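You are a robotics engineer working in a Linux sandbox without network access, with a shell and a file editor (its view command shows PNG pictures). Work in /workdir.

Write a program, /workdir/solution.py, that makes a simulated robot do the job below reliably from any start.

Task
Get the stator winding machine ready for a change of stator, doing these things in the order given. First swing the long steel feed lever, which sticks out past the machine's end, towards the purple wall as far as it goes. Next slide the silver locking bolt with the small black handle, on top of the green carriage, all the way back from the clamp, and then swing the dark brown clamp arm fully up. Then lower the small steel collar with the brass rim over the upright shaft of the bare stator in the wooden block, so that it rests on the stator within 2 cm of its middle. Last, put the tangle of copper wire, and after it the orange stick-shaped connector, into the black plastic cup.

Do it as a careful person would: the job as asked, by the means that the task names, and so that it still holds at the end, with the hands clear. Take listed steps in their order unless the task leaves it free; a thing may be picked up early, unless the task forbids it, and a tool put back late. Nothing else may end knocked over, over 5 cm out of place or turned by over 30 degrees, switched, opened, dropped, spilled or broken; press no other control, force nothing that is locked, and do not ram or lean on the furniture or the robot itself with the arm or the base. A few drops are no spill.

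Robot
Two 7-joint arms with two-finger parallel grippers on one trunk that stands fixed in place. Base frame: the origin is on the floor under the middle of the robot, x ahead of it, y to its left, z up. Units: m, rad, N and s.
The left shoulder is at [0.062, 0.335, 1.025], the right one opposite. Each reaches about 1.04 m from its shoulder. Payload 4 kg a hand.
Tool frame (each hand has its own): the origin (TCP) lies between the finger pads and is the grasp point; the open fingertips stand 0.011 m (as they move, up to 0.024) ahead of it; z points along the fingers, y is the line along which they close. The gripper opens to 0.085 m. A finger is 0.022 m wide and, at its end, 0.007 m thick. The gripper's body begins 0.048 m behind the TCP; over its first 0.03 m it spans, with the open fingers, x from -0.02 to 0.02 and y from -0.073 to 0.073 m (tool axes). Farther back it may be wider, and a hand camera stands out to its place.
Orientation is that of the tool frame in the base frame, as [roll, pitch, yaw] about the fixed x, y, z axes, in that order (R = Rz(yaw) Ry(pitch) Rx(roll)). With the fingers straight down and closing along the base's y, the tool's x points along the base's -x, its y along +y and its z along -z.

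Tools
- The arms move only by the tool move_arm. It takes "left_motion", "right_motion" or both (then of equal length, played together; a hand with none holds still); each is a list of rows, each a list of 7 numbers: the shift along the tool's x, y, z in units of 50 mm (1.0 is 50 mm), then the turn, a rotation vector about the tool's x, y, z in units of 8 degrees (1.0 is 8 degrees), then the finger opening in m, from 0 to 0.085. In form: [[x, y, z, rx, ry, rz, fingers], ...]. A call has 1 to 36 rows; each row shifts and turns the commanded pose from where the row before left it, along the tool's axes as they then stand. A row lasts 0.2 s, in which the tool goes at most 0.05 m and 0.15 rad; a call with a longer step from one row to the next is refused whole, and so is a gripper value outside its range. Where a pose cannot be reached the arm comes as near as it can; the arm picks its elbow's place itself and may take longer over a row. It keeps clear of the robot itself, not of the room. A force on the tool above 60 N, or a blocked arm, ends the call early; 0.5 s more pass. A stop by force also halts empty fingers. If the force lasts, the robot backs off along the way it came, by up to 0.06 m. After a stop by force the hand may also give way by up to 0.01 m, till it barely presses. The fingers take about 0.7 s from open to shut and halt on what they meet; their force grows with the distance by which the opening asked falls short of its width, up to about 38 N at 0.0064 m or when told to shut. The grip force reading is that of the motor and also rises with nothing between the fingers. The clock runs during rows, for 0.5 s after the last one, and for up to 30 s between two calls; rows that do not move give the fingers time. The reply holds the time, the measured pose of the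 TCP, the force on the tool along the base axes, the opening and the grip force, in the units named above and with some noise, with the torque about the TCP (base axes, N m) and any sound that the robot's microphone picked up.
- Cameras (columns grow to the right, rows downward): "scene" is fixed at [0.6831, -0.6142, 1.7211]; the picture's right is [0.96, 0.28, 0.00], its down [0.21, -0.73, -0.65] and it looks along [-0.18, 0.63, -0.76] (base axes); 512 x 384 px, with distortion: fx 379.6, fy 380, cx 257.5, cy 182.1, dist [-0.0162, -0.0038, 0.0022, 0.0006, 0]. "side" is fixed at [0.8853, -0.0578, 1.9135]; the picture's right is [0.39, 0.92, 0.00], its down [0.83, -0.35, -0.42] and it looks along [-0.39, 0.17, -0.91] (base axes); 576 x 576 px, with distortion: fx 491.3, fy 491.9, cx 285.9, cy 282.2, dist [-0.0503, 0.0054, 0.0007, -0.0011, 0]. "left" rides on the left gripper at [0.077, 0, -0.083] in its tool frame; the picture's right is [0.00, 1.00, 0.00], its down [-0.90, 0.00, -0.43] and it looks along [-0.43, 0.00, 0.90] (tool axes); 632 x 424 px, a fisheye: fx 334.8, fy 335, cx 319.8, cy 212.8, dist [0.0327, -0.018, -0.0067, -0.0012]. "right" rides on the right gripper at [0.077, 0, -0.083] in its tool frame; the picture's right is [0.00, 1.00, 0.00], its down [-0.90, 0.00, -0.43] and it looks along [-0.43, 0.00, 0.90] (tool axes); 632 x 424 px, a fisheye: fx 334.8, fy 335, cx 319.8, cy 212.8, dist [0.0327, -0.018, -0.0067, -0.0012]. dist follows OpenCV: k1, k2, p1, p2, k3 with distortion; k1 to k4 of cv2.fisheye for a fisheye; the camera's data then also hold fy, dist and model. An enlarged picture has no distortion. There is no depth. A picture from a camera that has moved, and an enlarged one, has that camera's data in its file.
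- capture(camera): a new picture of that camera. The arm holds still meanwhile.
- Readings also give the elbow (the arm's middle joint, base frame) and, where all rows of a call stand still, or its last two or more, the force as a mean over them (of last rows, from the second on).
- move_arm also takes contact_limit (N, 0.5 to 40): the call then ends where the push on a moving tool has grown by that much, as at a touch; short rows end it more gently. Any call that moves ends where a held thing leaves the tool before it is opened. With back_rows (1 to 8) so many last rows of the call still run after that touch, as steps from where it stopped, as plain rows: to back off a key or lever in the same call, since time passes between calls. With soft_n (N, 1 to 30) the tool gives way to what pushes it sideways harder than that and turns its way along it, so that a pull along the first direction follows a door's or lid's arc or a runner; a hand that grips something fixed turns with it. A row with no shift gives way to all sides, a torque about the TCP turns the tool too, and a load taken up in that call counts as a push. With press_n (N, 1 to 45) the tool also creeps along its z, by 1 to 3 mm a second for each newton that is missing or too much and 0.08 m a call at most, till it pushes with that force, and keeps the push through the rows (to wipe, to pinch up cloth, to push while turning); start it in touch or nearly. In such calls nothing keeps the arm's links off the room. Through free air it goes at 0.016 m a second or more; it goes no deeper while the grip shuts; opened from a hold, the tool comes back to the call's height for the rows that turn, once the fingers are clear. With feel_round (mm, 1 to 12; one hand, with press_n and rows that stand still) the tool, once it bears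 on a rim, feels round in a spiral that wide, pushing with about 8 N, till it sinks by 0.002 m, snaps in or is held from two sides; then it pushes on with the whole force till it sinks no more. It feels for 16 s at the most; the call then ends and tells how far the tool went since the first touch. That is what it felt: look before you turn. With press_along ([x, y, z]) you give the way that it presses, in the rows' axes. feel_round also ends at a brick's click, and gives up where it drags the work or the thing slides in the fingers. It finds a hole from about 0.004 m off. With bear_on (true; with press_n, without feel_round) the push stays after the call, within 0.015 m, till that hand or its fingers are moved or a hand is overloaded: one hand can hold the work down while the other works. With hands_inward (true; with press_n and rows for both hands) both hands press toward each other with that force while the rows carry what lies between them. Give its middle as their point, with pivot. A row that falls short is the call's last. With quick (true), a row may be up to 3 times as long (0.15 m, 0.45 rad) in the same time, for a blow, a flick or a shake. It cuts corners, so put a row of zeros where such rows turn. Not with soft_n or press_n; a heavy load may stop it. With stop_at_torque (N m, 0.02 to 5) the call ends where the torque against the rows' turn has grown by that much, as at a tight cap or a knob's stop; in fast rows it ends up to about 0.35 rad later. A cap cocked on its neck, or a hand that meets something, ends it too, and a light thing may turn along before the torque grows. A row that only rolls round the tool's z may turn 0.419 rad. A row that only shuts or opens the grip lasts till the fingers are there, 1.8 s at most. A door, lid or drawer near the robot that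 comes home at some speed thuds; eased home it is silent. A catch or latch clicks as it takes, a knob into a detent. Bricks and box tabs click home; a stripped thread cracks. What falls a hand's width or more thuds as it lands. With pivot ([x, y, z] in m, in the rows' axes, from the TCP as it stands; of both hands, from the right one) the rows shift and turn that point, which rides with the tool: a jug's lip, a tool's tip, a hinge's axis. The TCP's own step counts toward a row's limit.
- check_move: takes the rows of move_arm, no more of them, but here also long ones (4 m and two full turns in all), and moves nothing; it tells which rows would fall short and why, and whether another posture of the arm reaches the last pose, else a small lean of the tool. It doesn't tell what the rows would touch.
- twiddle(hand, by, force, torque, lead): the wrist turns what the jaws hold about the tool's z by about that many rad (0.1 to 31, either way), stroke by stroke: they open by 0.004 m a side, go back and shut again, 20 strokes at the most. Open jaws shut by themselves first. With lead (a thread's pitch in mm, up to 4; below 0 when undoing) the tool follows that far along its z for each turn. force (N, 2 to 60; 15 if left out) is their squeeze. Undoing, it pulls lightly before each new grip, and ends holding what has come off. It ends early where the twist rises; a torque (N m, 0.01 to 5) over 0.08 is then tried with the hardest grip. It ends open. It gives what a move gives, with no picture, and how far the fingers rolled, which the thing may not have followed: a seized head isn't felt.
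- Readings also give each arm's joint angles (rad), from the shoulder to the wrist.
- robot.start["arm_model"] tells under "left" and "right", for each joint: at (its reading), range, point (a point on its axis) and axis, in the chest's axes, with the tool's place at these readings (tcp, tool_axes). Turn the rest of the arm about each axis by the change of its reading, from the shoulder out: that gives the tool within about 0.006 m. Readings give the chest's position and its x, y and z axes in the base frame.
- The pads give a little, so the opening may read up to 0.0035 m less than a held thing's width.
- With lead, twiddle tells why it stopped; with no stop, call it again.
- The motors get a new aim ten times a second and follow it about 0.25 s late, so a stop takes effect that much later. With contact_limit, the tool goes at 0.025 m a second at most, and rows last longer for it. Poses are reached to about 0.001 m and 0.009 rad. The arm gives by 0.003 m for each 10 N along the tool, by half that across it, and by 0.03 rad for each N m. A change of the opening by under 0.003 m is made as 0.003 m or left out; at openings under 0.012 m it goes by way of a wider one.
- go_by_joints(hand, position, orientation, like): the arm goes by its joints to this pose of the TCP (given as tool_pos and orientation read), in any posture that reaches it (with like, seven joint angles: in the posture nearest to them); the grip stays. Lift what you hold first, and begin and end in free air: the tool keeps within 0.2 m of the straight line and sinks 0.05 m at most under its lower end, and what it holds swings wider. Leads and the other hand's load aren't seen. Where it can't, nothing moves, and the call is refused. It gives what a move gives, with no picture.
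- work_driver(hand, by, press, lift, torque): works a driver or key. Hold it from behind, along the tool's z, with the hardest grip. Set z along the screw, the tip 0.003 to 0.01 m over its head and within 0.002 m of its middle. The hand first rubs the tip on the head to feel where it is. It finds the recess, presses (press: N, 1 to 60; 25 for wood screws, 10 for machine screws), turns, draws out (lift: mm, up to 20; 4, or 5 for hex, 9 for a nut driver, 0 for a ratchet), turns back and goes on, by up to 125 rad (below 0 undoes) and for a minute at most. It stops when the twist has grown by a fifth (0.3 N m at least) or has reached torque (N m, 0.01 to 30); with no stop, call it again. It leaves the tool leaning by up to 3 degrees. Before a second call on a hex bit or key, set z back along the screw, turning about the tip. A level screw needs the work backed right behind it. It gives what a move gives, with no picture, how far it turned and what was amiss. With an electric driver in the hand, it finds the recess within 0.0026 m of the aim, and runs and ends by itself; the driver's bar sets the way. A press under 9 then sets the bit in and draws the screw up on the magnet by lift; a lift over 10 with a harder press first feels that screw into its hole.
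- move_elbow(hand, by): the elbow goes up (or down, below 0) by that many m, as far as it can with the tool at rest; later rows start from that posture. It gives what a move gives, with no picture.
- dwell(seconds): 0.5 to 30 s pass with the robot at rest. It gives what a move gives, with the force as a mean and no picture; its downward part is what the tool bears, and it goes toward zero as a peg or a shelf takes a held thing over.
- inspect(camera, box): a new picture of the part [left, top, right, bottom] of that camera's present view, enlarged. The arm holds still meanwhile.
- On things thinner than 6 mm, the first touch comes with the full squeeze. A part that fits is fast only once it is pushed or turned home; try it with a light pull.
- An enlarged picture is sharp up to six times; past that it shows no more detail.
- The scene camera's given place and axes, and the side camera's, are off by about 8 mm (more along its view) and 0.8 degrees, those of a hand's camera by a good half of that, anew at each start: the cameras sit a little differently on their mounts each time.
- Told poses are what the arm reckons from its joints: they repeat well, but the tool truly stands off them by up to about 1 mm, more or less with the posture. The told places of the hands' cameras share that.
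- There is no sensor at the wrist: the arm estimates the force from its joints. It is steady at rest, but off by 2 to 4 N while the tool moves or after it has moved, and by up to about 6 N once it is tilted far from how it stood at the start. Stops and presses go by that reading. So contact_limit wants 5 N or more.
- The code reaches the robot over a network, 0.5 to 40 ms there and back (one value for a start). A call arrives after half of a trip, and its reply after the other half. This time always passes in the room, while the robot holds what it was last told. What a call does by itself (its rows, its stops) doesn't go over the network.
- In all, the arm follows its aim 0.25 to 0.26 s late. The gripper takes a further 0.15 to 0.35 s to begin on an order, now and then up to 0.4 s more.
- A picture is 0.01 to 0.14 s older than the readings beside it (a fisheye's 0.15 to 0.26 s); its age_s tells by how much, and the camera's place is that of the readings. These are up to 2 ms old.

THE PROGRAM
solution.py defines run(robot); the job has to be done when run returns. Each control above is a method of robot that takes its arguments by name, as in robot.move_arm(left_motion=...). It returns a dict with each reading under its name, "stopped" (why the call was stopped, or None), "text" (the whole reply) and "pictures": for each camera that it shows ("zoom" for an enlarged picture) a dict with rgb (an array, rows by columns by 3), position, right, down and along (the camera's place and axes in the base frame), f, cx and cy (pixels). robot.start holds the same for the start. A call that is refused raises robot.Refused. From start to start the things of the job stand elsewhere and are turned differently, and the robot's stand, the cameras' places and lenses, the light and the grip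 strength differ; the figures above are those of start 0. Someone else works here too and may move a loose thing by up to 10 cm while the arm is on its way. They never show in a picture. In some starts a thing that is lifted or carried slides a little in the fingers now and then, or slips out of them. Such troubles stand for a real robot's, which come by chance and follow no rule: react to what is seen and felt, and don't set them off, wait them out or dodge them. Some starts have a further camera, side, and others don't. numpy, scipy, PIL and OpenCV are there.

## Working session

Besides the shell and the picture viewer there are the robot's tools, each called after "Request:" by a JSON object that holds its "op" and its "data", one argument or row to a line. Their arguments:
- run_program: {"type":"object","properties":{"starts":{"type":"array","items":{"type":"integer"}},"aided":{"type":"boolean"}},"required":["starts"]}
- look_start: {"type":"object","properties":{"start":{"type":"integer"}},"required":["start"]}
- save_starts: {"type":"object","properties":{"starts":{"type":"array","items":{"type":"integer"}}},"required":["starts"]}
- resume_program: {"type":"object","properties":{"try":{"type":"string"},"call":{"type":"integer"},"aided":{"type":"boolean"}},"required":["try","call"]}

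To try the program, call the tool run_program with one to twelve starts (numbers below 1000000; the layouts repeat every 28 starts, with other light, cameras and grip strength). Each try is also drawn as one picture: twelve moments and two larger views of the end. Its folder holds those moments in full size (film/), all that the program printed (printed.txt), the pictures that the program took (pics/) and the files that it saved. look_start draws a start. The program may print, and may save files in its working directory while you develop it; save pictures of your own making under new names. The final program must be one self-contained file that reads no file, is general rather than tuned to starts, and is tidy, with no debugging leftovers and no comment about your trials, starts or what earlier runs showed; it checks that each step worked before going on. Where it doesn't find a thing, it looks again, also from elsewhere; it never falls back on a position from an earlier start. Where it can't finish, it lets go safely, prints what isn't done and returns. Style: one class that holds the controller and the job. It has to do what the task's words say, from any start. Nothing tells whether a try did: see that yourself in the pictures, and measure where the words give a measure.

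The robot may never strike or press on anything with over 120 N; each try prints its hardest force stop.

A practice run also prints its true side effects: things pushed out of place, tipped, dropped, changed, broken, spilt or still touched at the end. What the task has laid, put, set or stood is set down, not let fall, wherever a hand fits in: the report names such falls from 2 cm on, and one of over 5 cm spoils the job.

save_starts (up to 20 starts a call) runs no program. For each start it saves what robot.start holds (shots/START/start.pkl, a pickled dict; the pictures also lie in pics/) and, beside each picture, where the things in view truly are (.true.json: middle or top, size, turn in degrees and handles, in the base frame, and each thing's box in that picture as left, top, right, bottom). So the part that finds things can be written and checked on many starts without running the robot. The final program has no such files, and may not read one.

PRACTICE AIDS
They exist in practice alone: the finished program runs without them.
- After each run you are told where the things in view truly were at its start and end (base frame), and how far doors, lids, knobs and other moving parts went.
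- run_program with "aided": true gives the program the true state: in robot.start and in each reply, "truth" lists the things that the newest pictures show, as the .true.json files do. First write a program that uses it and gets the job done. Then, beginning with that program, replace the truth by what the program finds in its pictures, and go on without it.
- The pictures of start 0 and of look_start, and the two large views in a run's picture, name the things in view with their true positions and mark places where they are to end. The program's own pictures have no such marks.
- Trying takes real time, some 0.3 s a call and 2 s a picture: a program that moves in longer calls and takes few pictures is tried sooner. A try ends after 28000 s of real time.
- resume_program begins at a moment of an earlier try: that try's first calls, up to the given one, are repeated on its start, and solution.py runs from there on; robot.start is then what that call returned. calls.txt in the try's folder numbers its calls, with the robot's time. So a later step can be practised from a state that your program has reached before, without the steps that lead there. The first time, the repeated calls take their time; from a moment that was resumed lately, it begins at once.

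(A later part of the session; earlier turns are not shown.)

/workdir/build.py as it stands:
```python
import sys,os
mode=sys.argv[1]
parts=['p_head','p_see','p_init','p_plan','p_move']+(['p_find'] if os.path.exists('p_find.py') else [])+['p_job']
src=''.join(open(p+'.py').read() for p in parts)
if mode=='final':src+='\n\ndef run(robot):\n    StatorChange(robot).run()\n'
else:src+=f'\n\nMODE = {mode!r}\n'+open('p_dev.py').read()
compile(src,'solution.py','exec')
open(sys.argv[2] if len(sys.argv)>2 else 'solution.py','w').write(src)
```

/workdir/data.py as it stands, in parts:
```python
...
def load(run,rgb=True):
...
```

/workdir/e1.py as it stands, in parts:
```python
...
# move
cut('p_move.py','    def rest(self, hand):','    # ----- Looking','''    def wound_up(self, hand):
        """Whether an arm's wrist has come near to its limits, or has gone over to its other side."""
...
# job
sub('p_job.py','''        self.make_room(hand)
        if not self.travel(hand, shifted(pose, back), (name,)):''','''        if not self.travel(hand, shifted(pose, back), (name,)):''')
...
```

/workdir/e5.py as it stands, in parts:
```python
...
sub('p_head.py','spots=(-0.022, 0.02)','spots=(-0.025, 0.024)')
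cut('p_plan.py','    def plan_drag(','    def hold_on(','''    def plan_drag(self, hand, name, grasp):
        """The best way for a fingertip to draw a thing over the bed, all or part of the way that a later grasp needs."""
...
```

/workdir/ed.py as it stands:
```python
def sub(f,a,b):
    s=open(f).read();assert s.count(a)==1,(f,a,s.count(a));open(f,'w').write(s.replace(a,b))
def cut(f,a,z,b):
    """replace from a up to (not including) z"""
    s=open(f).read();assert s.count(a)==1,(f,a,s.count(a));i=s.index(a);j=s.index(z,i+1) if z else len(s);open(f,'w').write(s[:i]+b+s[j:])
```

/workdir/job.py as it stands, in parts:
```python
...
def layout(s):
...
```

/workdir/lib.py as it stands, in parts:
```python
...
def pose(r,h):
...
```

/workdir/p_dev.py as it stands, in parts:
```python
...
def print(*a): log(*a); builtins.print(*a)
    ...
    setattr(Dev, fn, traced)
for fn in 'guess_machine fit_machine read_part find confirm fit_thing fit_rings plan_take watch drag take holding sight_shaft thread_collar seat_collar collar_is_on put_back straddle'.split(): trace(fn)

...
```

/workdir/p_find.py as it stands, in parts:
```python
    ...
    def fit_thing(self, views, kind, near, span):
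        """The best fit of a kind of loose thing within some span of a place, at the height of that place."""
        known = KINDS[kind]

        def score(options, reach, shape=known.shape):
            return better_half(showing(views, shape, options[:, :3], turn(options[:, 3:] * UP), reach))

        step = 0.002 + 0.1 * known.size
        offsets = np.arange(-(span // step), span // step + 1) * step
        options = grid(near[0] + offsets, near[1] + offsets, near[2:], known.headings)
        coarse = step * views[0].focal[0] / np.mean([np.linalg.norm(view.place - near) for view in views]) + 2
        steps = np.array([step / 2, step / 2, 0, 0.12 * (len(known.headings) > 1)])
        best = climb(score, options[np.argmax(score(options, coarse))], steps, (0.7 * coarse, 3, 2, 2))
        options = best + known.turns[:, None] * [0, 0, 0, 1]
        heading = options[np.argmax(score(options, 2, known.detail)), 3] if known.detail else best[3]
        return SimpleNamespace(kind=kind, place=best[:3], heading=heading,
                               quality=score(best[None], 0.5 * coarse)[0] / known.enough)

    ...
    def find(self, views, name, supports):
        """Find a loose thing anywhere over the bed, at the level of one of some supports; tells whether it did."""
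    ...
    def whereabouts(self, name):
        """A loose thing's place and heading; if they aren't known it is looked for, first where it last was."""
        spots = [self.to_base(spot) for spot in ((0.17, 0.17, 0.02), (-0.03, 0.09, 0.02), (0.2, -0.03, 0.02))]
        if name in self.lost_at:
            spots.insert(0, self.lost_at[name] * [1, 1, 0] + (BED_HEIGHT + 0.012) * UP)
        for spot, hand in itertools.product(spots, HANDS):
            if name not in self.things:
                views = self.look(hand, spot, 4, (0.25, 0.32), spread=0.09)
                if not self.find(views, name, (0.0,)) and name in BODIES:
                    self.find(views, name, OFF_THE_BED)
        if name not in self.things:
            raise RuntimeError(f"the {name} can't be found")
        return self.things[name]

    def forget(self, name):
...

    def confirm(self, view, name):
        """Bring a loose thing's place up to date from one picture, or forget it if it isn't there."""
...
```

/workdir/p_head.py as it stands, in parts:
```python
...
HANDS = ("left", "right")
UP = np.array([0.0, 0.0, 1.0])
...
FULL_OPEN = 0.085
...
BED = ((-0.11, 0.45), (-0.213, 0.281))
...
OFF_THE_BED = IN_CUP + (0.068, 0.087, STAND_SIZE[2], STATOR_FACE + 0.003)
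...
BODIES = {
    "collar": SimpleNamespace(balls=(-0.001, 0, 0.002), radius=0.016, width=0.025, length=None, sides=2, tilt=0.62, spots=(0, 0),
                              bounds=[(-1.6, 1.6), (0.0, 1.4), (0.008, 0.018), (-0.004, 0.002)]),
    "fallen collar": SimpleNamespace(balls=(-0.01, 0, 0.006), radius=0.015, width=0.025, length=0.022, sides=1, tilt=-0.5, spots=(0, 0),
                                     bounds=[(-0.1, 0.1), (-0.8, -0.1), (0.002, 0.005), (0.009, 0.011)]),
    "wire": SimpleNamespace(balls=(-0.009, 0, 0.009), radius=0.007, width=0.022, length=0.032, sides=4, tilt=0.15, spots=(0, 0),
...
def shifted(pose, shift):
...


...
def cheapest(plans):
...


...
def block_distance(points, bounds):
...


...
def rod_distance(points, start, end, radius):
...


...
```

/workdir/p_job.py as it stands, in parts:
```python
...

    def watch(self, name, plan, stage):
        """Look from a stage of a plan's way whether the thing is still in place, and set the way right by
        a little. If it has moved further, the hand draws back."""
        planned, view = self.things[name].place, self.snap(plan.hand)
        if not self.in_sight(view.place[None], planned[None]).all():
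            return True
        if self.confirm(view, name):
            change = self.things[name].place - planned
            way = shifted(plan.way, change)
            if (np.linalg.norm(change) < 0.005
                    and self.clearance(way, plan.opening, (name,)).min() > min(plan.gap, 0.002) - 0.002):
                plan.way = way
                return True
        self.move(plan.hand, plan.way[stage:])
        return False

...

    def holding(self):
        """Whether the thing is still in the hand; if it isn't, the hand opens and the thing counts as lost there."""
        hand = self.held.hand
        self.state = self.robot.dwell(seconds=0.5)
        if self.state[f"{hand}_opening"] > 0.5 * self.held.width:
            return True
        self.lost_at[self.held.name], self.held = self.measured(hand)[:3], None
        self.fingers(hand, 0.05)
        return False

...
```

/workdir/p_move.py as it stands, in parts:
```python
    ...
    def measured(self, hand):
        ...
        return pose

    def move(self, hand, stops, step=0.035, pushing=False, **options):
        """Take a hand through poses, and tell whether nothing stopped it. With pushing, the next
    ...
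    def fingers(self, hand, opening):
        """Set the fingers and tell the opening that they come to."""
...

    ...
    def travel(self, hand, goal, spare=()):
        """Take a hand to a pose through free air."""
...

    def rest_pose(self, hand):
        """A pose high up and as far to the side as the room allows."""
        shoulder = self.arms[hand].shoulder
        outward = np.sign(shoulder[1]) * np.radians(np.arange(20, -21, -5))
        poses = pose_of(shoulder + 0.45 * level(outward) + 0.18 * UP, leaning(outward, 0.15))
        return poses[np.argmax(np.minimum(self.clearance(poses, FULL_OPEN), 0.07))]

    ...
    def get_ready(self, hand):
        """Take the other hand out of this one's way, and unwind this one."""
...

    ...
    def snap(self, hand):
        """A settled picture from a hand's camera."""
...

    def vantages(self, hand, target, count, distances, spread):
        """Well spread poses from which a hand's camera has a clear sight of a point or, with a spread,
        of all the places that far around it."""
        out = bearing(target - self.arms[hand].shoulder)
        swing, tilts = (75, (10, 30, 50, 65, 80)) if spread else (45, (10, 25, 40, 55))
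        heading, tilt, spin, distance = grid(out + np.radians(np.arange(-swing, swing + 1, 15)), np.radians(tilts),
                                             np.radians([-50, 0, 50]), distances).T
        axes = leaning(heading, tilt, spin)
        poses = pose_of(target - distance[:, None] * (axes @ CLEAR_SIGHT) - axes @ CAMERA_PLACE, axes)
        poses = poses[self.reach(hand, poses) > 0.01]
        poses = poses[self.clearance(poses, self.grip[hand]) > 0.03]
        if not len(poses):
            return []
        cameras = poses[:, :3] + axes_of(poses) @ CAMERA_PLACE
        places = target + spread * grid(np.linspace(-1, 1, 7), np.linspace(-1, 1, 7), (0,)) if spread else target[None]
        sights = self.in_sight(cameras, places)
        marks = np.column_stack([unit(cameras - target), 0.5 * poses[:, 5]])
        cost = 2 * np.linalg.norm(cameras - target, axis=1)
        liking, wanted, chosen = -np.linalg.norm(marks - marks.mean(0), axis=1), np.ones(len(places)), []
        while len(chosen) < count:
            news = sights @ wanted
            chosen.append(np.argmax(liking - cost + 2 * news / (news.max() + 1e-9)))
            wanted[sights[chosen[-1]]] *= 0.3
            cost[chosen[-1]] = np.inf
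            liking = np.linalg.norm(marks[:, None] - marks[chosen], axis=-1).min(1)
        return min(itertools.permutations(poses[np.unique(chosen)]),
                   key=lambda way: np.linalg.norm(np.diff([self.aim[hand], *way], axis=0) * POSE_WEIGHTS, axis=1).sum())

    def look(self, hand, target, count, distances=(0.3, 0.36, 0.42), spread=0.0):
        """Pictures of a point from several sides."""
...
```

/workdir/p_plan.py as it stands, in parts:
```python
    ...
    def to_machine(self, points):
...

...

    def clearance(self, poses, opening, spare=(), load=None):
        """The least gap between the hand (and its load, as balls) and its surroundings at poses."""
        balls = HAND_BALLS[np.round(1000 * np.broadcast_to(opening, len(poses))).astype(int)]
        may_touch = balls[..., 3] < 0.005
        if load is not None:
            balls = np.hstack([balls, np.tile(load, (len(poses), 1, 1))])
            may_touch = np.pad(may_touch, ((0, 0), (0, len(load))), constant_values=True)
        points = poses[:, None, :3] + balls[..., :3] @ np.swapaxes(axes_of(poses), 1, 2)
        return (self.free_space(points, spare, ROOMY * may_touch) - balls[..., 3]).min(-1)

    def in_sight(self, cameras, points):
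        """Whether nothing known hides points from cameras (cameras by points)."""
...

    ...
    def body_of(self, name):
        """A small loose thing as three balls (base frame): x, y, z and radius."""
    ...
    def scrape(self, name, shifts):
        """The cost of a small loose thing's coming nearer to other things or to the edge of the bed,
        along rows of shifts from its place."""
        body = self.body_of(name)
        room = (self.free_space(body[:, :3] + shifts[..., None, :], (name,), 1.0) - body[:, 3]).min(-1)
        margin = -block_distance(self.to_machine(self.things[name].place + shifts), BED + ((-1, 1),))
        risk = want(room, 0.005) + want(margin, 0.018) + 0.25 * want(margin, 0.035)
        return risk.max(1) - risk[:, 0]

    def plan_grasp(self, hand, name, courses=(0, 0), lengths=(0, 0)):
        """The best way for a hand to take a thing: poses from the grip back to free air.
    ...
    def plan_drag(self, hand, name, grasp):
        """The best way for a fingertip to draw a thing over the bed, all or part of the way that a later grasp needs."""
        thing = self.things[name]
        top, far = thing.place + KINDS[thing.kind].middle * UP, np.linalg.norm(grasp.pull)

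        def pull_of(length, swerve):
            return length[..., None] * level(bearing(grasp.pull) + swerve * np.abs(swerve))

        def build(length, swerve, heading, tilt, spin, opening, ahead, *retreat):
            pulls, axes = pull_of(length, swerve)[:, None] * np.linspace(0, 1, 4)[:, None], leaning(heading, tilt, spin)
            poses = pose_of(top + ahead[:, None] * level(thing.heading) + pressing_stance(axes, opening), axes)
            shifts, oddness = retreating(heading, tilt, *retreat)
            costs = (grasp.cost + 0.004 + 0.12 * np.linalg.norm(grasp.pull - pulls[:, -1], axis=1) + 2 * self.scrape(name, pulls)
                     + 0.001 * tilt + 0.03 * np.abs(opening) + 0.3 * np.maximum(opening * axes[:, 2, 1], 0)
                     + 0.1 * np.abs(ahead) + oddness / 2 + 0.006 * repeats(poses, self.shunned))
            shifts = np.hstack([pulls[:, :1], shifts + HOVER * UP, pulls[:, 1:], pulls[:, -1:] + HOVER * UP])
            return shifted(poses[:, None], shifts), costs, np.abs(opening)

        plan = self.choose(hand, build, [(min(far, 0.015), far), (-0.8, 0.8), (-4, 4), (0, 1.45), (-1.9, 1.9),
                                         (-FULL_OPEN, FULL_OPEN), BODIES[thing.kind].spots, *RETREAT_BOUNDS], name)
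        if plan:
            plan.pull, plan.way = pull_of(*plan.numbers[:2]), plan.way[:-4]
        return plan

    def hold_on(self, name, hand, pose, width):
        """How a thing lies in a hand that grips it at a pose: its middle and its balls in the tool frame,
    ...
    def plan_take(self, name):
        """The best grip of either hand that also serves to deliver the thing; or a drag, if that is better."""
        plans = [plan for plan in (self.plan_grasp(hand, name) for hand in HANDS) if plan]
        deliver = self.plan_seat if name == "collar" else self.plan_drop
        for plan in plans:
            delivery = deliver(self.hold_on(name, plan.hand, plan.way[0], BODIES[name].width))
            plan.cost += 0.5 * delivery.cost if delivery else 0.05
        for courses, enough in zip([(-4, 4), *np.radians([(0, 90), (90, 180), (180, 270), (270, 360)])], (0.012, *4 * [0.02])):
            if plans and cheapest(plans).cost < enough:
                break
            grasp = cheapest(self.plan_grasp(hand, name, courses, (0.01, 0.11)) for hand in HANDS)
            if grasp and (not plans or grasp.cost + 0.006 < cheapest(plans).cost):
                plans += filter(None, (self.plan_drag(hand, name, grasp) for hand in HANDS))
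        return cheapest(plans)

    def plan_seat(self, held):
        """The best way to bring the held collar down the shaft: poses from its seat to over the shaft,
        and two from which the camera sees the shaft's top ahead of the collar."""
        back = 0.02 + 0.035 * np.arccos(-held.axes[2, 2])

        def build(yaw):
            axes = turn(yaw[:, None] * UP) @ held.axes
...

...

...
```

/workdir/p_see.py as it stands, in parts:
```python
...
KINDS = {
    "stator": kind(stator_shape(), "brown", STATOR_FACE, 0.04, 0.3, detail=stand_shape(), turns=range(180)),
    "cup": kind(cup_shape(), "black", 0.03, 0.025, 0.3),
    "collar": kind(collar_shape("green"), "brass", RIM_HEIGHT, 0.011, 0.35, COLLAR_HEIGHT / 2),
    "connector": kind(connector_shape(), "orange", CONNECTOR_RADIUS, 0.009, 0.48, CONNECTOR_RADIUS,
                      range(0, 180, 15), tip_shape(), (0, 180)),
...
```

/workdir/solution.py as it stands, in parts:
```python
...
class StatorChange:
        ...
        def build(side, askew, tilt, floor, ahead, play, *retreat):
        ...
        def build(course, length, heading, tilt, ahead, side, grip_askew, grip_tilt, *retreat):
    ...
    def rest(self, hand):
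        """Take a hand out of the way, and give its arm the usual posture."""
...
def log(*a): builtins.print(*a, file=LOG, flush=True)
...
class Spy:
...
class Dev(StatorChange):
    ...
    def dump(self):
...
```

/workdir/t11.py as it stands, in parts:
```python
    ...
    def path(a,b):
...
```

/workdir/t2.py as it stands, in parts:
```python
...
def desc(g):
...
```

```bash
cd /workdir && cat > /tmp/e.py <<'EOF'
import sys;sys.path.insert(0,'/workdir')
from ed import *
cut('p_plan.py','        for courses, enough in zip(','    def plan_seat','''        for courses in np.radians([(-230, 230), (0, 90), (90, 180), (180, 270), (270, 360)]):
            best = cheapest(plans)
            if best and (best.cost < 0.012 or best.gap > 0.003 and np.ptp(courses) < np.pi):
                break
            grasp = cheapest(self.plan_grasp(hand, name, courses, (0.01, 0.11)) for hand in HANDS)
            if grasp and (not best or grasp.cost + 0.006 < best.cost):
                plans += filter(None, (self.plan_drag(hand, name, grasp) for hand in HANDS))
        return cheapest(plans)

''')
sub('p_plan.py','(-FULL_OPEN, FULL_OPEN), BODIES','(-0.08, 0.08), BODIES')
sub('p_move.py','''    def rest_pose(self, hand):''','''    def back_out(self, hand, way):
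        """Take a hand from somewhere on a way to its last pose."""
        gaps = [rod_distance(self.aim[hand][:3], *leg, 0) for leg in zip(way[:, :3], way[1:, :3])]
        self.move(hand, way[np.argmin(gaps) + 1:], step=0.015)

    def rest_pose(self, hand):''')
cut('p_job.py','    def watch(self','    def holding','''    def watch(self, name, plan):
        """Look from a plan's way whether the thing is still in place, and set the way right by a little."""
        planned, view = self.things[name].place, self.snap(plan.hand)
        if not self.in_sight(view.place[None], self.body_of(name)[:, :3]).all():
            return True
        if not self.confirm(view, name):
            return False
        change = self.things[name].place - planned
        way = shifted(plan.way, change)
        if (np.linalg.norm(change) > 0.005
                or self.clearance(way, plan.opening, (name,)).min() < min(plan.gap, 0.002) - 0.002):
            return False
        plan.way = way
        return True

    def drag(self, name, plan):
        """Set a fingertip on a thing and draw it over the bed."""
        hand = plan.hand
        self.move(hand, [shifted(plan.way[0], -0.005 * UP)], step=0.002, contact_limit=6)
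        if self.state["stopped"] and abs(self.aim[hand][2] - plan.way[0, 2]) < 0.004:
            pressed = shifted(self.aim[hand], -0.001 * UP)
            self.move(hand, [pressed, shifted(pressed, plan.pull)], step=0.004, contact_limit=20)
            self.things[name].place = self.things[name].place + self.aim[hand][:3] - pressed[:3]
        self.move(hand, [shifted(self.aim[hand], (plan.way[1, 2] - self.aim[hand][2]) * UP), plan.way[1]], step=0.015)

    def grasp(self, name, plan):
        """Bring the fingers round a thing and shut them; if they don't feel it they open again."""
        hand, kind = plan.hand, self.things[name].kind
        self.move(hand, plan.way[:1], contact_limit=10)
        if np.linalg.norm(self.aim[hand][:3] - plan.way[0, :3]) > 0.6 * KINDS[kind].middle:
            return
        width = self.fingers(hand, 0)
        if 0.7 * BODIES[kind].width < width < plan.opening - 0.003:
            self.held = self.hold_on(name, hand, self.measured(hand), width)
            self.held.way = plan.way
        else:
            self.fingers(hand, plan.opening)

    def take(self, name):
        """Try once to take a thing, or to draw it to where it can be taken; tells whether it is in the hand."""
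        plan = self.plan_take(name)
        if not plan:
            self.forget(name)
            return False
        hand = plan.hand
        self.get_ready(hand)
        self.fingers(hand, max(plan.opening + 0.004, 0.028))
        if not self.travel(hand, plan.way[-1], (name,)):
            self.shunned.append(plan.way[0])
            return False
        if not self.watch(name, plan):
            return False
        self.shunned.append(plan.way[0])
        self.fingers(hand, plan.opening)
        if self.move(hand, plan.way[-2:1:-1], contact_limit=10) and self.watch(name, plan):
            if self.move(hand, plan.way[1:2], contact_limit=10):
                (self.grasp if plan.pull is None else self.drag)(name, plan)
            self.forget(name)
        self.back_out(hand, plan.way)
        return bool(self.held) and self.holding()

''')
sub('p_find.py','''        known = KINDS[kind]

        def score(options, reach, shape=known.shape):''','''        known = KINDS[kind]
        clear = list(itertools.compress(views, self.in_sight(np.array([view.place for view in views]), near[None])[:, 0]))
        views = clear if len(clear) > 1 else views

        def score(options, reach, shape=known.shape):''')
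sub('p_find.py','''        liking, wanted, chosen = -np.linalg.norm(marks - marks.mean(0), axis=1), np.ones(len(places)), []
''','''        wanted = 1.0 * (self.edge_margin(places) > 0)
        liking, chosen = -np.linalg.norm(marks - marks.mean(0), axis=1), []
''')
sub('p_plan.py','''        margin = -block_distance(self.to_machine(self.things[name].place + shifts), BED + ((-1, 1),))
''','''        margin = self.edge_margin(self.things[name].place + shifts)
''')
sub('p_plan.py','''    def clearance(self,''','''    def edge_margin(self, points):
        """How far points lie within the outline of the bed."""
        return -block_distance(self.to_machine(points)[..., :2], BED)

    def clearance(self,''')
cut('p_find.py','        for spot, hand in itertools.product(spots, HANDS):','        if name not in self.things:\n            raise','''        for spot in spots:
            views = []
            for hand in HANDS:
                if name not in self.things:
                    views += self.look(hand, spot, 4, (0.25, 0.32), spread=0.09)
                    if not self.find(views, name, (0.0,)) and name in BODIES:
                        self.find(views, name, OFF_THE_BED)
''')
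EOF
python3 /tmp/e.py && sed -i 's/plan_take watch drag take/plan_take watch drag grasp take/' p_dev.py && python3 build.py dev && grep -n "GONE\|confirm\|find conn\|plan_take conn" runs/029_start47/log.txt runs/029_start48/log.txt runs/027_start17/log.txt | cut -c1-230 | head -50; (time python3 t2.py) 2>&1 | tail -15
```

```text
5  | coll l h-69 t27 o36 g7 c3 -> l h-74 t27 o40 g7 c0  | DRAG l h-53 t9 o0 g7 c8 [-10.  -0.] | wire l h-90 t9 o33 g7 c1 -> l h-60 t9 o32 g7 c0  | conn r h-0 t45 o24 g7 c5 -> r h-22 t33 o23 g7 c2 43s
6  | coll l h-69 t27 o36 g7 c4 -> l h-77 t27 o40 g7 c0  | DRAG r h14 t30 o0 g7 c9 [ -9. -15.] | wire l h-15 t9 o43 g7 c5 -> l h-63 t9 o32 g7 c0  | conn r h-2 t16 o24 g7 c5 -> r h-12 t16 o23 g7 c1 44s
10  | coll l h-114 t33 o35 g7 c1 -> l h-74 t33 o40 g7 c0  | DRAG l h-40 t11 o0 g7 c7 [-12.  -3.] | wire l h-90 t8 o33 g7 c1 -> l h-59 t9 o32 g7 c0  | conn r h-1 t21 o24 g7 c6 -> r h-9 t29 o23 g7 c4 42s
11  | coll r h-69 t27 o36 g7 c4 -> r h-8 t27 o40 g7 c0  | DRAG l h-101 t0 o0 g7 c7 [-19.   3.] | wire l h-90 t10 o32 g7 c2 -> l h-65 t11 o32 g7 c0  | conn r h-14 t11 o29 g7 c5 -> r h-4 t11 o23 g7 c0 44s
13  | coll l h-122 t33 o36 g7 c1 -> l h-50 t33 o40 g7 c0  | DRAG l h-51 t0 o0 g7 c7 [-14.   0.] | wire l h-90 t9 o33 g7 c1 -> l h-63 t9 o32 g7 c0  | conn r h-2 t16 o24 g7 c5 -> r h-22 t15 o23 g7 c1 42s
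14  | coll l h-70 t28 o36 g7 c5 -> l h-31 t28 o40 g7 c0  | wire l h-90 t9 o32 g2 c6 -> l h-59 t9 o32 g7 c0  | conn r h-5 t12 o26 g7 c4 -> r h2 t14 o23 g7 c1 27s
18  | coll r h-69 t28 o36 g7 c4 -> r h40 t28 o40 g7 c0  | wire l h-90 t9 o31 g2 c7 -> l h-72 t10 o32 g7 c0  | conn r h-0 t14 o24 g7 c5 -> r h-20 t14 o23 g7 c1 28s
20  | coll l h-126 t21 o36 g7 c2 -> l h-77 t21 o40 g7 c0  | wire l h-54 t20 o37 g7 c3 -> l h-95 t20 o32 g7 c1  | conn l h-7 t37 o26 g7 c5 -> l h-95 t37 o23 g7 c1 26s
23  | coll l h-70 t27 o36 g7 c3 -> l h-79 t27 o40 g7 c0  | wire l h-90 t9 o29 g2 c9 -> l h-64 t9 o32 g7 c0  | conn r h-0 t14 o24 g7 c5 -> r h-9 t15 o23 g7 c1 22s
24  | coll l h-99 t31 o36 g7 c1 -> l h-55 t31 o40 g7 c0  | wire l h2 t9 o33 g7 c1 -> l h-63 t9 o32 g7 c0  | conn r h-0 t11 o24 g7 c5 -> r h-7 t16 o23 g7 c1 20s

real	3m5.229s
user	5m24.570s
sys	0m16.048sTraceback (most recent call last):
  File "/tmp/e.py", line 89, in <module>
    sub('p_find.py','''        liking, wanted, chosen = -np.linalg.norm(marks - marks.mean(0), axis=1), np.ones(len(places)), []
    ~~~^^^^^^^^^^^^^^^^^^^^^^^^^^^^^^^^^^^^^^^^^^^^^^^^^^^^^^^^^^^^^^^^^^^^^^^^^^^^^^^^^^^^^^^^^^^^^^^^^^^^^^^^^^^^^^^^^^^^^^^^^
    ''','''        wanted = 1.0 * (self.edge_margin(places) > 0)
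    ^^^^^^^^^^^^^^^^^^^^^^^^^^^^^^^^^^^^^^^^^^^^^^^^^^^^^^^^^^^^
            liking, chosen = -np.linalg.norm(marks - marks.mean(0), axis=1), []
            ^^^^^^^^^^^^^^^^^^^^^^^^^^^^^^^^^^^^^^^^^^^^^^^^^^^^^^^^^^^^^^^^^^^
    ''')
    ^^^^
  File "/workdir/ed.py", line 2, in sub
    s=open(f).read();assert s.count(a)==1,(f,a,s.count(a));open(f,'w').write(s.replace(a,b))
                            ^^^^^^^^^^^^^
AssertionError: ('p_find.py', '        liking, wanted, chosen = -np.linalg.norm(marks - marks.mean(0), axis=1), np.ones(len(places)), []\n', 0)
```

```bash
cd /workdir && python3 - <<'EOF'
s=open('/tmp/e.py').read()
i=s.index("sub('p_find.py','''        liking, wanted")
exec("from ed import *\n"+s[i:].replace("sub('p_find.py','''        liking","sub('p_move.py','''        liking",1))
EOF
sed -i 's/plan_take watch drag take/plan_take watch drag grasp take/' p_dev.py && python3 build.py dev && grep -n "confirm.*False\|find conn\|plan_take conn" runs/029_start47/log.txt runs/029_start48/log.txt runs/027_start17/log.txt | cut -c1-230 | awk 'NR<40' ; cat > t9.py <<'EOF'
from t2 import *
def one(s):
    w=layout(s);del w.things['collar'];o=f"{s} {(w.to_machine(w.things['wire'].place)*1000).round()} h{np.degrees(w.things['wire'].heading-np.pi/4):.0f} "
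    for h in HANDS:
        g=w.plan_grasp(h,'wire')
        o+=' | '+(desc(g) if g else '-')
    return o
if __name__=='__main__':
    with mp.Pool(2) as P:print('\n'.join(P.map(one,range(28))))
EOF
python3 t9.py
```

```text
runs/029_start47/log.txt:30:* find connector True <c[ 0.5431 -0.0932  0.8565] h45 q1.56> TRUE [0.538, -0.097, 0.856] yaw-45.0 tilt90 err[5.1 3.8 0.5] 
runs/029_start47/log.txt:160:* plan_take connector <left [0.522, -0.114, 0.878, 0.259, 0.259, 0.785] o0.024 gap7.0 c6.2 pullNone>   
runs/029_start47/log.txt:171:* confirm connector False  TRUE [0.619, -0.054, 0.856] yaw-45.0 tilt90 
runs/029_start47/log.txt:183:* find connector False  TRUE [0.619, -0.054, 0.856] yaw-45.0 tilt90 
runs/029_start47/log.txt:184:* find connector False  TRUE [0.619, -0.054, 0.856] yaw-45.0 tilt90 
runs/029_start47/log.txt:194:* find connector False  TRUE [0.619, -0.054, 0.856] yaw-45.0 tilt90 
runs/029_start47/log.txt:195:* find connector False  TRUE [0.619, -0.054, 0.856] yaw-45.0 tilt90 
runs/029_start47/log.txt:205:* find connector False  TRUE [0.619, -0.054, 0.856] yaw-45.0 tilt90 
runs/029_start47/log.txt:206:* find connector False  TRUE [0.619, -0.054, 0.856] yaw-45.0 tilt90 
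runs/029_start47/log.txt:216:* find connector False  TRUE [0.619, -0.054, 0.856] yaw-45.0 tilt90 
runs/029_start47/log.txt:217:* find connector False  TRUE [0.619, -0.054, 0.856] yaw-45.0 tilt90 
runs/029_start47/log.txt:227:* find connector True <c[ 0.6243 -0.0516  0.8565] h42 q1.20> TRUE [0.619, -0.054, 0.856] yaw-45.0 tilt90 err[5.3 2.4 0.5] 
runs/029_start47/log.txt:228:* plan_take connector None   
runs/029_start47/log.txt:238:* find connector False  TRUE [0.619, -0.054, 0.856] yaw-45.0 tilt90 
runs/029_start47/log.txt:239:* find connector False  TRUE [0.619, -0.054, 0.856] yaw-45.0 tilt90 
runs/029_start47/log.txt:249:* find connector True <c[ 0.624  -0.0499  0.8565] h45 q1.03> TRUE [0.619, -0.054, 0.856] yaw-45.0 tilt90 err[5.  4.1 0.5] 
runs/029_start47/log.txt:250:* plan_take connector None   
runs/029_start47/log.txt:261:* find connector True <c[ 0.623  -0.0514  0.8565] h44 q1.27> TRUE [0.619, -0.054, 0.856] yaw-45.0 tilt90 err[4.  2.6 0.5] 
runs/029_start47/log.txt:262:* plan_take connector None   
runs/029_start47/log.txt:272:* find connector True <c[ 0.6235 -0.0498  0.8565] h45 q1.28> TRUE [0.619, -0.054, 0.856] yaw-45.0 tilt90 err[4.5 4.2 0.5] 
runs/029_start47/log.txt:273:* plan_take connector None   
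runs/029_start47/log.txt:283:* find connector True <c[ 0.6237 -0.0501  0.8565] h223 q1.13> TRUE [0.619, -0.054, 0.856] yaw-45.0 tilt90 err[4.7 3.9 0.5] 
runs/029_start47/log.txt:284:* plan_take connector None   
runs/029_start47/log.txt:294:* find connector True <c[ 0.6231 -0.0508  0.8565] h224 q1.12> TRUE [0.619, -0.054, 0.856] yaw-45.0 tilt90 err[4.1 3.2 0.5] 
runs/029_start47/log.txt:295:* plan_take connector None   
runs/029_start47/log.txt:305:* find connector True <c[ 0.6233 -0.0504  0.8565] h224 q1.17> TRUE [0.619, -0.054, 0.856] yaw-45.0 tilt90 err[4.3 3.6 0.5] 
runs/029_start47/log.txt:306:* plan_take connector None   
runs/029_start47/log.txt:316:* find connector False  TRUE [0.619, -0.054, 0.856] yaw-45.0 tilt90 
runs/029_start47/log.txt:317:* find connector False  TRUE [0.619, -0.054, 0.856] yaw-45.0 tilt90 
runs/029_start47/log.txt:327:* find connector True <c[ 0.6242 -0.0502  0.8565] h45 q1.37> TRUE [0.619, -0.054, 0.856] yaw-45.0 tilt90 err[5.2 3.8 0.5] 
runs/029_start47/log.txt:328:* plan_take connector None   
runs/029_start47/log.txt:339:* find connector True <c[ 0.6239 -0.0504  0.8565] h44 q1.27> TRUE [0.619, -0.054, 0.856] yaw-45.0 tilt90 err[4.9 3.6 0.5] 
runs/029_start47/log.txt:340:* plan_take connector None   
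runs/029_start47/log.txt:350:* find connector True <c[ 0.6237 -0.0501  0.8565] h224 q1.11> TRUE [0.619, -0.054, 0.856] yaw-45.0 tilt90 err[4.7 3.9 0.5] 
runs/029_start47/log.txt:351:* plan_take connector None   
runs/029_start47/log.txt:361:* find connector True <c[ 0.6235 -0.0504  0.8565] h223 q1.11> TRUE [0.619, -0.054, 0.856] yaw-45.0 tilt90 err[4.5 3.6 0.5] 
runs/029_start47/log.txt:362:* plan_take connector None   
runs/029_start47/log.txt:372:* find connector False  TRUE [0.619, -0.054, 0.856] yaw-45.0 tilt90 
runs/029_start47/log.txt:373:* find connector True <c[ 0.6222 -0.0504  0.8615] h43 q1.10> TRUE [0.619, -0.054, 0.856] yaw-45.0 tilt90 err[3.2 3.6 5.5] 
0 [182. 233.   5.] h-220  | l h-40 t-7 o33 g7 c2 | r h-17 t17 o44 g2 c13
1 [238. 247.   5.] h-107  | l h-89 t9 o42 g7 c4 | r h-19 t38 o44 g7 c10
2 [261. 255.   5.] h-90  | l h-67 t20 o44 g2 c13 | -
3 [243. 255.   5.] h-90  | l h-90 t9 o33 g7 c0 | r h-23 t22 o49 g7 c12
4 [214. 248.   5.] h-62  | l h21 t9 o45 g7 c6 | r h14 t25 o47 g7 c8
5 [254. 255.   5.] h-90  | l h-67 t20 o44 g2 c13 | r h-20 t39 o49 g-1 c30
6 [248. 254.   5.] h5  | l h-62 t18 o49 g3 c13 | -
7 [238. 269.   5.] h-150  | l h-150 t9 o33 g7 c1 | r h25 t30 o35 g7 c3
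8 [247. 264.   5.] h-212  | l h-32 t7 o33 g7 c0 | r h-32 t39 o33 g6 c4
9 [257. 255.   5.] h-90  | l h-67 t19 o44 g2 c14 | -
10 [256. 255.   5.] h-90  | l h-67 t20 o44 g2 c14 | -
11 [264. 255.   5.] h-90  | l h-67 t20 o44 g2 c13 | -
12 [243. 248.   5.] h108  | l h-72 t9 o33 g5 c5 | r h-4 t26 o49 g1 c19
13 [257. 255.   5.] h-90  | l h-67 t20 o44 g2 c13 | -
14 [249. 255.   5.] h-90  | l h-90 t9 o32 g2 c6 | r h-23 t32 o49 g3 c19
15 [235. 240.   5.] h-92  | l h-6 t11 o45 g7 c5 | r h7 t35 o46 g5 c10
16 [232. 247.   5.] h3  | l h-17 t3 o43 g7 c5 | r h7 t36 o35 g2 c9
17 [242. 255.   5.] h-90  | l h-90 t5 o33 g7 c1 | r h-23 t22 o49 g7 c12
18 [250. 255.   5.] h-90  | l h-90 t9 o31 g2 c7 | r h-67 t25 o44 g3 c17
19 [217. 228.   5.] h-151  | l h29 t8 o33 g7 c1 | r h29 t28 o33 g7 c2
20 [231. 231.   5.] h-61  | l h-54 t20 o37 g7 c3 | r h29 t43 o43 g7 c8
21 [220. 228.   5.] h-145  | l h31 t5 o35 g7 c2 | r h13 t16 o43 g7 c5
22 [262. 255.   5.] h-90  | l h-67 t19 o44 g2 c14 | -
23 [251. 255.   5.] h-90  | l h-90 t9 o29 g2 c9 | r h-23 t34 o47 g2 c23
24 [217. 227.   5.] h2  | l h2 t9 o33 g7 c0 | r h2 t33 o33 g7 c2
25 [202. 240.   5.] h-63  | l h-63 t-0 o33 g3 c5 | r h7 t21 o49 g7 c8
26 [180. 267.   5.] h110  | l h-70 t11 o33 g6 c1 | r h20 t18 o43 g7 c5
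27 [240. 264.   5.] h24  | l h-156 t9 o32 g5 c3 | r h24 t41 o33 g5 c6
```

```bash
cd /workdir && python3 - <<'EOF'
from ed import *
cut('p_plan.py','            if best and (best.cost < 0.012','                break','''            if best and (best.cost < 0.018 or best.pull is not None and best.gap > 0.003):
''')
EOF
cat xp.sh; cat e8.py | head -60; sed -n 160,172p runs/029_start47/log.txt | cut -c1-200; grep -n "confirm.*False" -B3 runs/029_start48/log.txt runs/027_start17/log.txt | cut -c1-220; sed -n 150,156p runs/029_start47/calls.txt | cut -c1-150
```

```text
#!/bin/bash
# build dev program with an experiment's run()
python3 build.py aided && cat $1 >> solution.py
def run(robot):
    j=Aided(Spy(robot));j.find_machine();h='left'
    j.change_posture(h,j.rest_pose(h),ELBOW_UP);j.change_posture('right',j.rest_pose('right'),ELBOW_UP)
    j.look(h,j.to_base([0.14,0.2,0.05]),1);j.refresh()
    def W():
        j.snap(h);j.refresh();t=j.robot.truth['copper wire wad'];return np.round(j.to_machine(np.array(t['centre']))*1000,1),t['yaw']-45,t['tilt']
    w=j.things['wire'];print(W())
    ax=j.machine.axes@leaning(-np.pi/2,0.0)
    j.fingers(h,0)
    for extra in (0.0,0.001,0.002):
        w=j.things['wire']
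        g=pose_of(np.array([*w.place[:2],0.85+0.011+finger_tip(0.0)]),ax)
        j.travel(h,shifted(g,0.06*UP),('wire',));j.move(h,[shifted(g,0.01*UP)]);j.move(h,[shifted(g,-0.006*UP)],contact_limit=5)
        print('at',(j.measured(h)-g)[:3],j.state['left_ft_force'],str(j.state['stopped'])[:40])
        a=shifted(j.aim[h],-extra*UP)
        j.move(h,[a,shifted(a,-0.01*j.machine.axes[:,0])],step=0.004);print(j.state['left_ft_force'],(j.measured(h)-g)[:3])
        j.move(h,[shifted(j.aim[h],0.03*UP)]);print(W())
* plan_take connector <left [0.522, -0.114, 0.878, 0.259, 0.259, 0.785] o0.024 gap7.0 c6.2 pullNone>   
  [146] t313 l n3 [0.5274, 0.1309, 1.0086] F[-1.7, -0.5, 0.2] o0.0285 g0.0 q[0.9, 0.5, 0.6, 1.5, -0.1, 1.2, -1.6]   
  [147] t316 l n13 [0.5168, -0.1183, 0.9633] F[-1.3, 0.9, 0.5] o0.0285 g0.0 q[1.1, 0.9, 0.5, 0.7, -0.0, 1.5, -1.6]   
  [149] snap 29 left ['watch:connector', 'take:connector', 'put_in_cup:connector']
* fit_thing connector <c[ 0.542  -0.0915  0.8565] h44 q1.63>   
* confirm connector True  TRUE [0.538, -0.097, 0.856] yaw-45.0 tilt90 err[4.  5.5 0.5] 
* watch connector True   
  [150] t318 l n3 [0.5171, -0.1181, 0.9636] F[-1.2, 0.9, 0.7] o0.0243 g0.0 q[1.1, 0.9, 0.5, 0.7, -0.0, 1.5, -1.6]   
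  [151] t321 l n2 [0.5189, -0.1143, 0.9083] F[-0.1, -0.8, 0.4] o0.0243 g0.1 q[1.1, 1.0, 0.5, 0.9, -0.1, 1.4, -1.6]   
  [153] snap 30 left ['watch:connector', 'take:connector', 'put_in_cup:connector']
* fit_thing connector <c[ 0.5342 -0.101   0.8565] h60 q0.01>   
* confirm connector False  TRUE [0.619, -0.054, 0.856] yaw-45.0 tilt90 
  [154] t323 l n3 [0.5171, -0.1163, 0.964] F[-2.1, -0.2, 0.9] o0.0243 g0.2 q[1.1, 0.9, 0.5, 0.8, -0.0, 1.5, -1.6]   
runs/029_start48/log.txt-219-  [202] t372 r n2 [0.593, -0.1135, 0.9077] F[0.3, 0.4, 0.6] o0.0244 g0.1 q[0.2, 0.6, -0.2, 1.6, -0.1, 0.6, 0.5]   
runs/029_start48/log.txt-220-  [204] snap 30 right ['watch:connector', 'take:connector', 'put_in_cup:connector']
runs/029_start48/log.txt-221-* fit_thing connector <c[ 0.6162 -0.1031  0.8565] h48 q0.01>   
runs/029_start48/log.txt:222:* confirm connector False  TRUE [0.65, -0.02, 0.856] yaw-45.0 tilt90 
--
runs/027_start17/log.txt-180-  [163] t320 r n2 [0.5586, -0.2156, 0.908] F[0.6, 0.7, -2.7] o0.0245 g0.0 q[-0.2, 0.5, -0.3, 1.9, -0.3, 0.5, 1.0]   
runs/027_start17/log.txt-181-  [165] snap 30 right ['watch:connector', 'take:connector', 'put_in_cup:connector']
runs/027_start17/log.txt-182-* fit_thing connector <[ 0.5739 -0.2114  0.8565] h235 q0.02>   
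runs/027_start17/log.txt:183:* confirm connector False  TRUE [0.647, -0.142, 0.856] yaw-45.0 tilt90 
150 318.1 s move_arm
151 321.0 s move_arm
152 322.0 s dwell
153 322.0 s capture
154 323.3 s move_arm
155 324.9 s move_arm
156 325.9 s dwell
```

```bash
cd /workdir && cat > res.py <<'EOF'
# res.py try[,try..] 'python statements using job'  -> solution.py that resumes with the machine state of that try
import sys,os,pickle,re,base64,numpy as np
os.system('python3 build.py dev')
D={}
for r in sys.argv[1].split(','):
    m=pickle.load(open(f'runs/{r}/meta.pkl','rb'));L=open(f'runs/{r}/log.txt').read()
    th={}
    for n in('stator','cup'):
        x=re.search(rf'\* find {n} True <\w?\[([^\]]*)\] h(-?\d+)',L);th[n]=([float(a) for a in x[1].split()],np.radians(float(x[2])))
    D[r]=dict(machine={k:np.asarray(x).tolist() for k,x in m['machine'].items()},mount={h:x.tolist() for h,x in m['mount'].items()},things={n:(p,float(h)) for n,(p,h) in th.items()},start={k:m['start'][k] for k in('arm_model','chest position')},
      poses=re.findall(r'\] t\d+ ([lr]) n\d+ (\[[^\]]*\])',L)[100:])
open('solution.py','a').write(f'''

RESUME = {D!r}
def run(robot):
    S = robot.start
    R = max(RESUME.values(), key=lambda d: sum(p == str(S[dict(l='left', r='right')[h] + '_tool_pos']) for h, p in d['poses']))
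    spy = Spy(robot); spy.start = dict(S, **R['start'])
    job = Dev(spy)
    job.machine = SimpleNamespace(**{{k: np.array(x) for k, x in R['machine'].items()}})
    job.mount = {{h: np.array(x) for h, x in R['mount'].items()}}
    job.things = {{n: SimpleNamespace(kind=n, place=np.array(p), heading=h) for n, (p, h) in R['things'].items()}}
    job.grip = {{h: S[h + '_opening'] for h in HANDS}}
    t = time.process_time()
    try:
        {sys.argv[2]}
    except Exception:
        print(traceback.format_exc())
    for hand in HANDS: job.rest(hand)
    log('cpu', time.process_time() - t)
    job.dump()
''')
EOF
python3 res.py 029_start47,029_start48,027_start17 "job.lost_at['connector'] = job.to_base([-0.08, 0.06, 0.0065]); job.put_in_cup('connector')"; tail -c 900 solution.py; sed -n 163,168p runs/027_start17/calls.txt; sed -n 203,207p runs/029_start48/calls.txt
```

```text
2937, 1.0203]'), ('r', '[0.4794, -0.4887, 1.2061]')]}}
def run(robot):
    S = robot.start
    R = max(RESUME.values(), key=lambda d: sum(p == str(S[dict(l='left', r='right')[h] + '_tool_pos']) for h, p in d['poses']))
    spy = Spy(robot); spy.start = dict(S, **R['start'])
    job = Dev(spy)
    job.machine = SimpleNamespace(**{k: np.array(x) for k, x in R['machine'].items()})
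    job.mount = {h: np.array(x) for h, x in R['mount'].items()}
    job.things = {n: SimpleNamespace(kind=n, place=np.array(p), heading=h) for n, (p, h) in R['things'].items()}
    job.grip = {h: S[h + '_opening'] for h in HANDS}
    t = time.process_time()
    try:
        job.lost_at['connector'] = job.to_base([-0.08, 0.06, 0.0065]); job.put_in_cup('connector')
    except Exception:
        print(traceback.format_exc())
    for hand in HANDS: job.rest(hand)
    log('cpu', time.process_time() - t)
    job.dump()
163 320.4 s move_arm
164 321.5 s dwell
165 321.5 s capture
166 322.8 s move_arm
167 326.0 s move_arm
168 332.3 s move_arm
203 373.1 s dwell
204 373.1 s capture
205 374.4 s move_arm
206 377.5 s move_arm
207 381.5 s move_arm
```

Request:
{"op": "resume_program", "data": {
  "try": "029_start47",
  "call": 154,
  "aided": true
}}

```text
start 47: the program ran to its end; ended at 2043 s after 599 calls; force stops 0; side effects: none; picture: runs/030_start47/film.png
truly, at the start (base frame, m): feed lever middle [0.529, -0.107, 0.932], turned to 56.0 degrees (shut 0.0, open 56.0); clamp locking bolt middle [0.806, 0.23, 1.04], slid to 0.055 (shut 0.0, open 0.055); shaft clamp middle [0.843, 0.278, 1.025], turned to -0.0 degrees (shut 0.0, open 115.0); shaft spacer collar middle [0.617, 0.122, 0.865], turned -45.0 degrees; bare stator middle [0.465, 0.026, 0.981], turned -45.0 degrees; copper wire wad middle [0.639, 0.234, 0.855], turned -106.0 degrees; canopy black top [0.553, 0.15, 0.854], turned -45.0 degrees; orange lead connector middle [0.538, -0.097, 0.856], turned -45.0 degrees; wooden stator stand middle [0.465, 0.026, 0.9], turned 45.0 degrees; fan canopy middle [0.553, 0.15, 0.87], turned -45.0 degrees
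truly, at the end (base frame, m): feed lever middle [0.602, -0.193, 0.932], turned to 0.0 degrees (shut 0.0, open 56.0); clamp locking bolt middle [0.717, 0.142, 1.04], slid to 0.0 (shut 0.0, open 0.055); shaft clamp middle [0.758, 0.193, 1.045], turned to 115.0 degrees (shut 0.0, open 115.0); shaft spacer collar middle [0.464, 0.027, 0.993], turned -60.0 degrees; bare stator middle [0.464, 0.027, 0.981], turned -46.0 degrees; copper wire wad middle [0.556, 0.15, 0.859], turned 154.0 degrees; canopy black top [0.553, 0.15, 0.854], turned -45.0 degrees; orange lead connector middle [0.617, -0.053, 0.856], turned -38.0 degrees
truly, parts that move: feed lever turns from 0 (shut) to 56 (open) degrees: 56 at the start, -0 to 56 on the way, 0 at the end; clamp locking bolt slides from 0 (shut) to 55 (open) mm: 55 at the start, -0 to 55 on the way, 0 at the end; shaft clamp turns from 0 (shut) to 115 (open) degrees: -0 at the start, -0 to 115 on the way, 115 at the end; stator slide slides from 0 (shut) to 70 (open) mm: 70 at the start, -0 to 70 on the way, 0 at the end; winding flyer turns from 0 (shut) to 360 (open) degrees: 0 at the start, 0 to 0 on the way, 0 at the end
Traceback (most recent call last):
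  File "solution.py", line 1609, in run
    job.lost_at['connector'] = job.to_base([-0.08, 0.06, 0.0065]); job.put_in_cup('connector')
                                                                   ~~~~~~~~~~~~~~^^^^^^^^^^^^^
  File "solution.py", line 1482, in put_in_cup
    raise RuntimeError(f"the {name} doesn't get into the cup")
RuntimeError: the connector doesn't get into the cup
```

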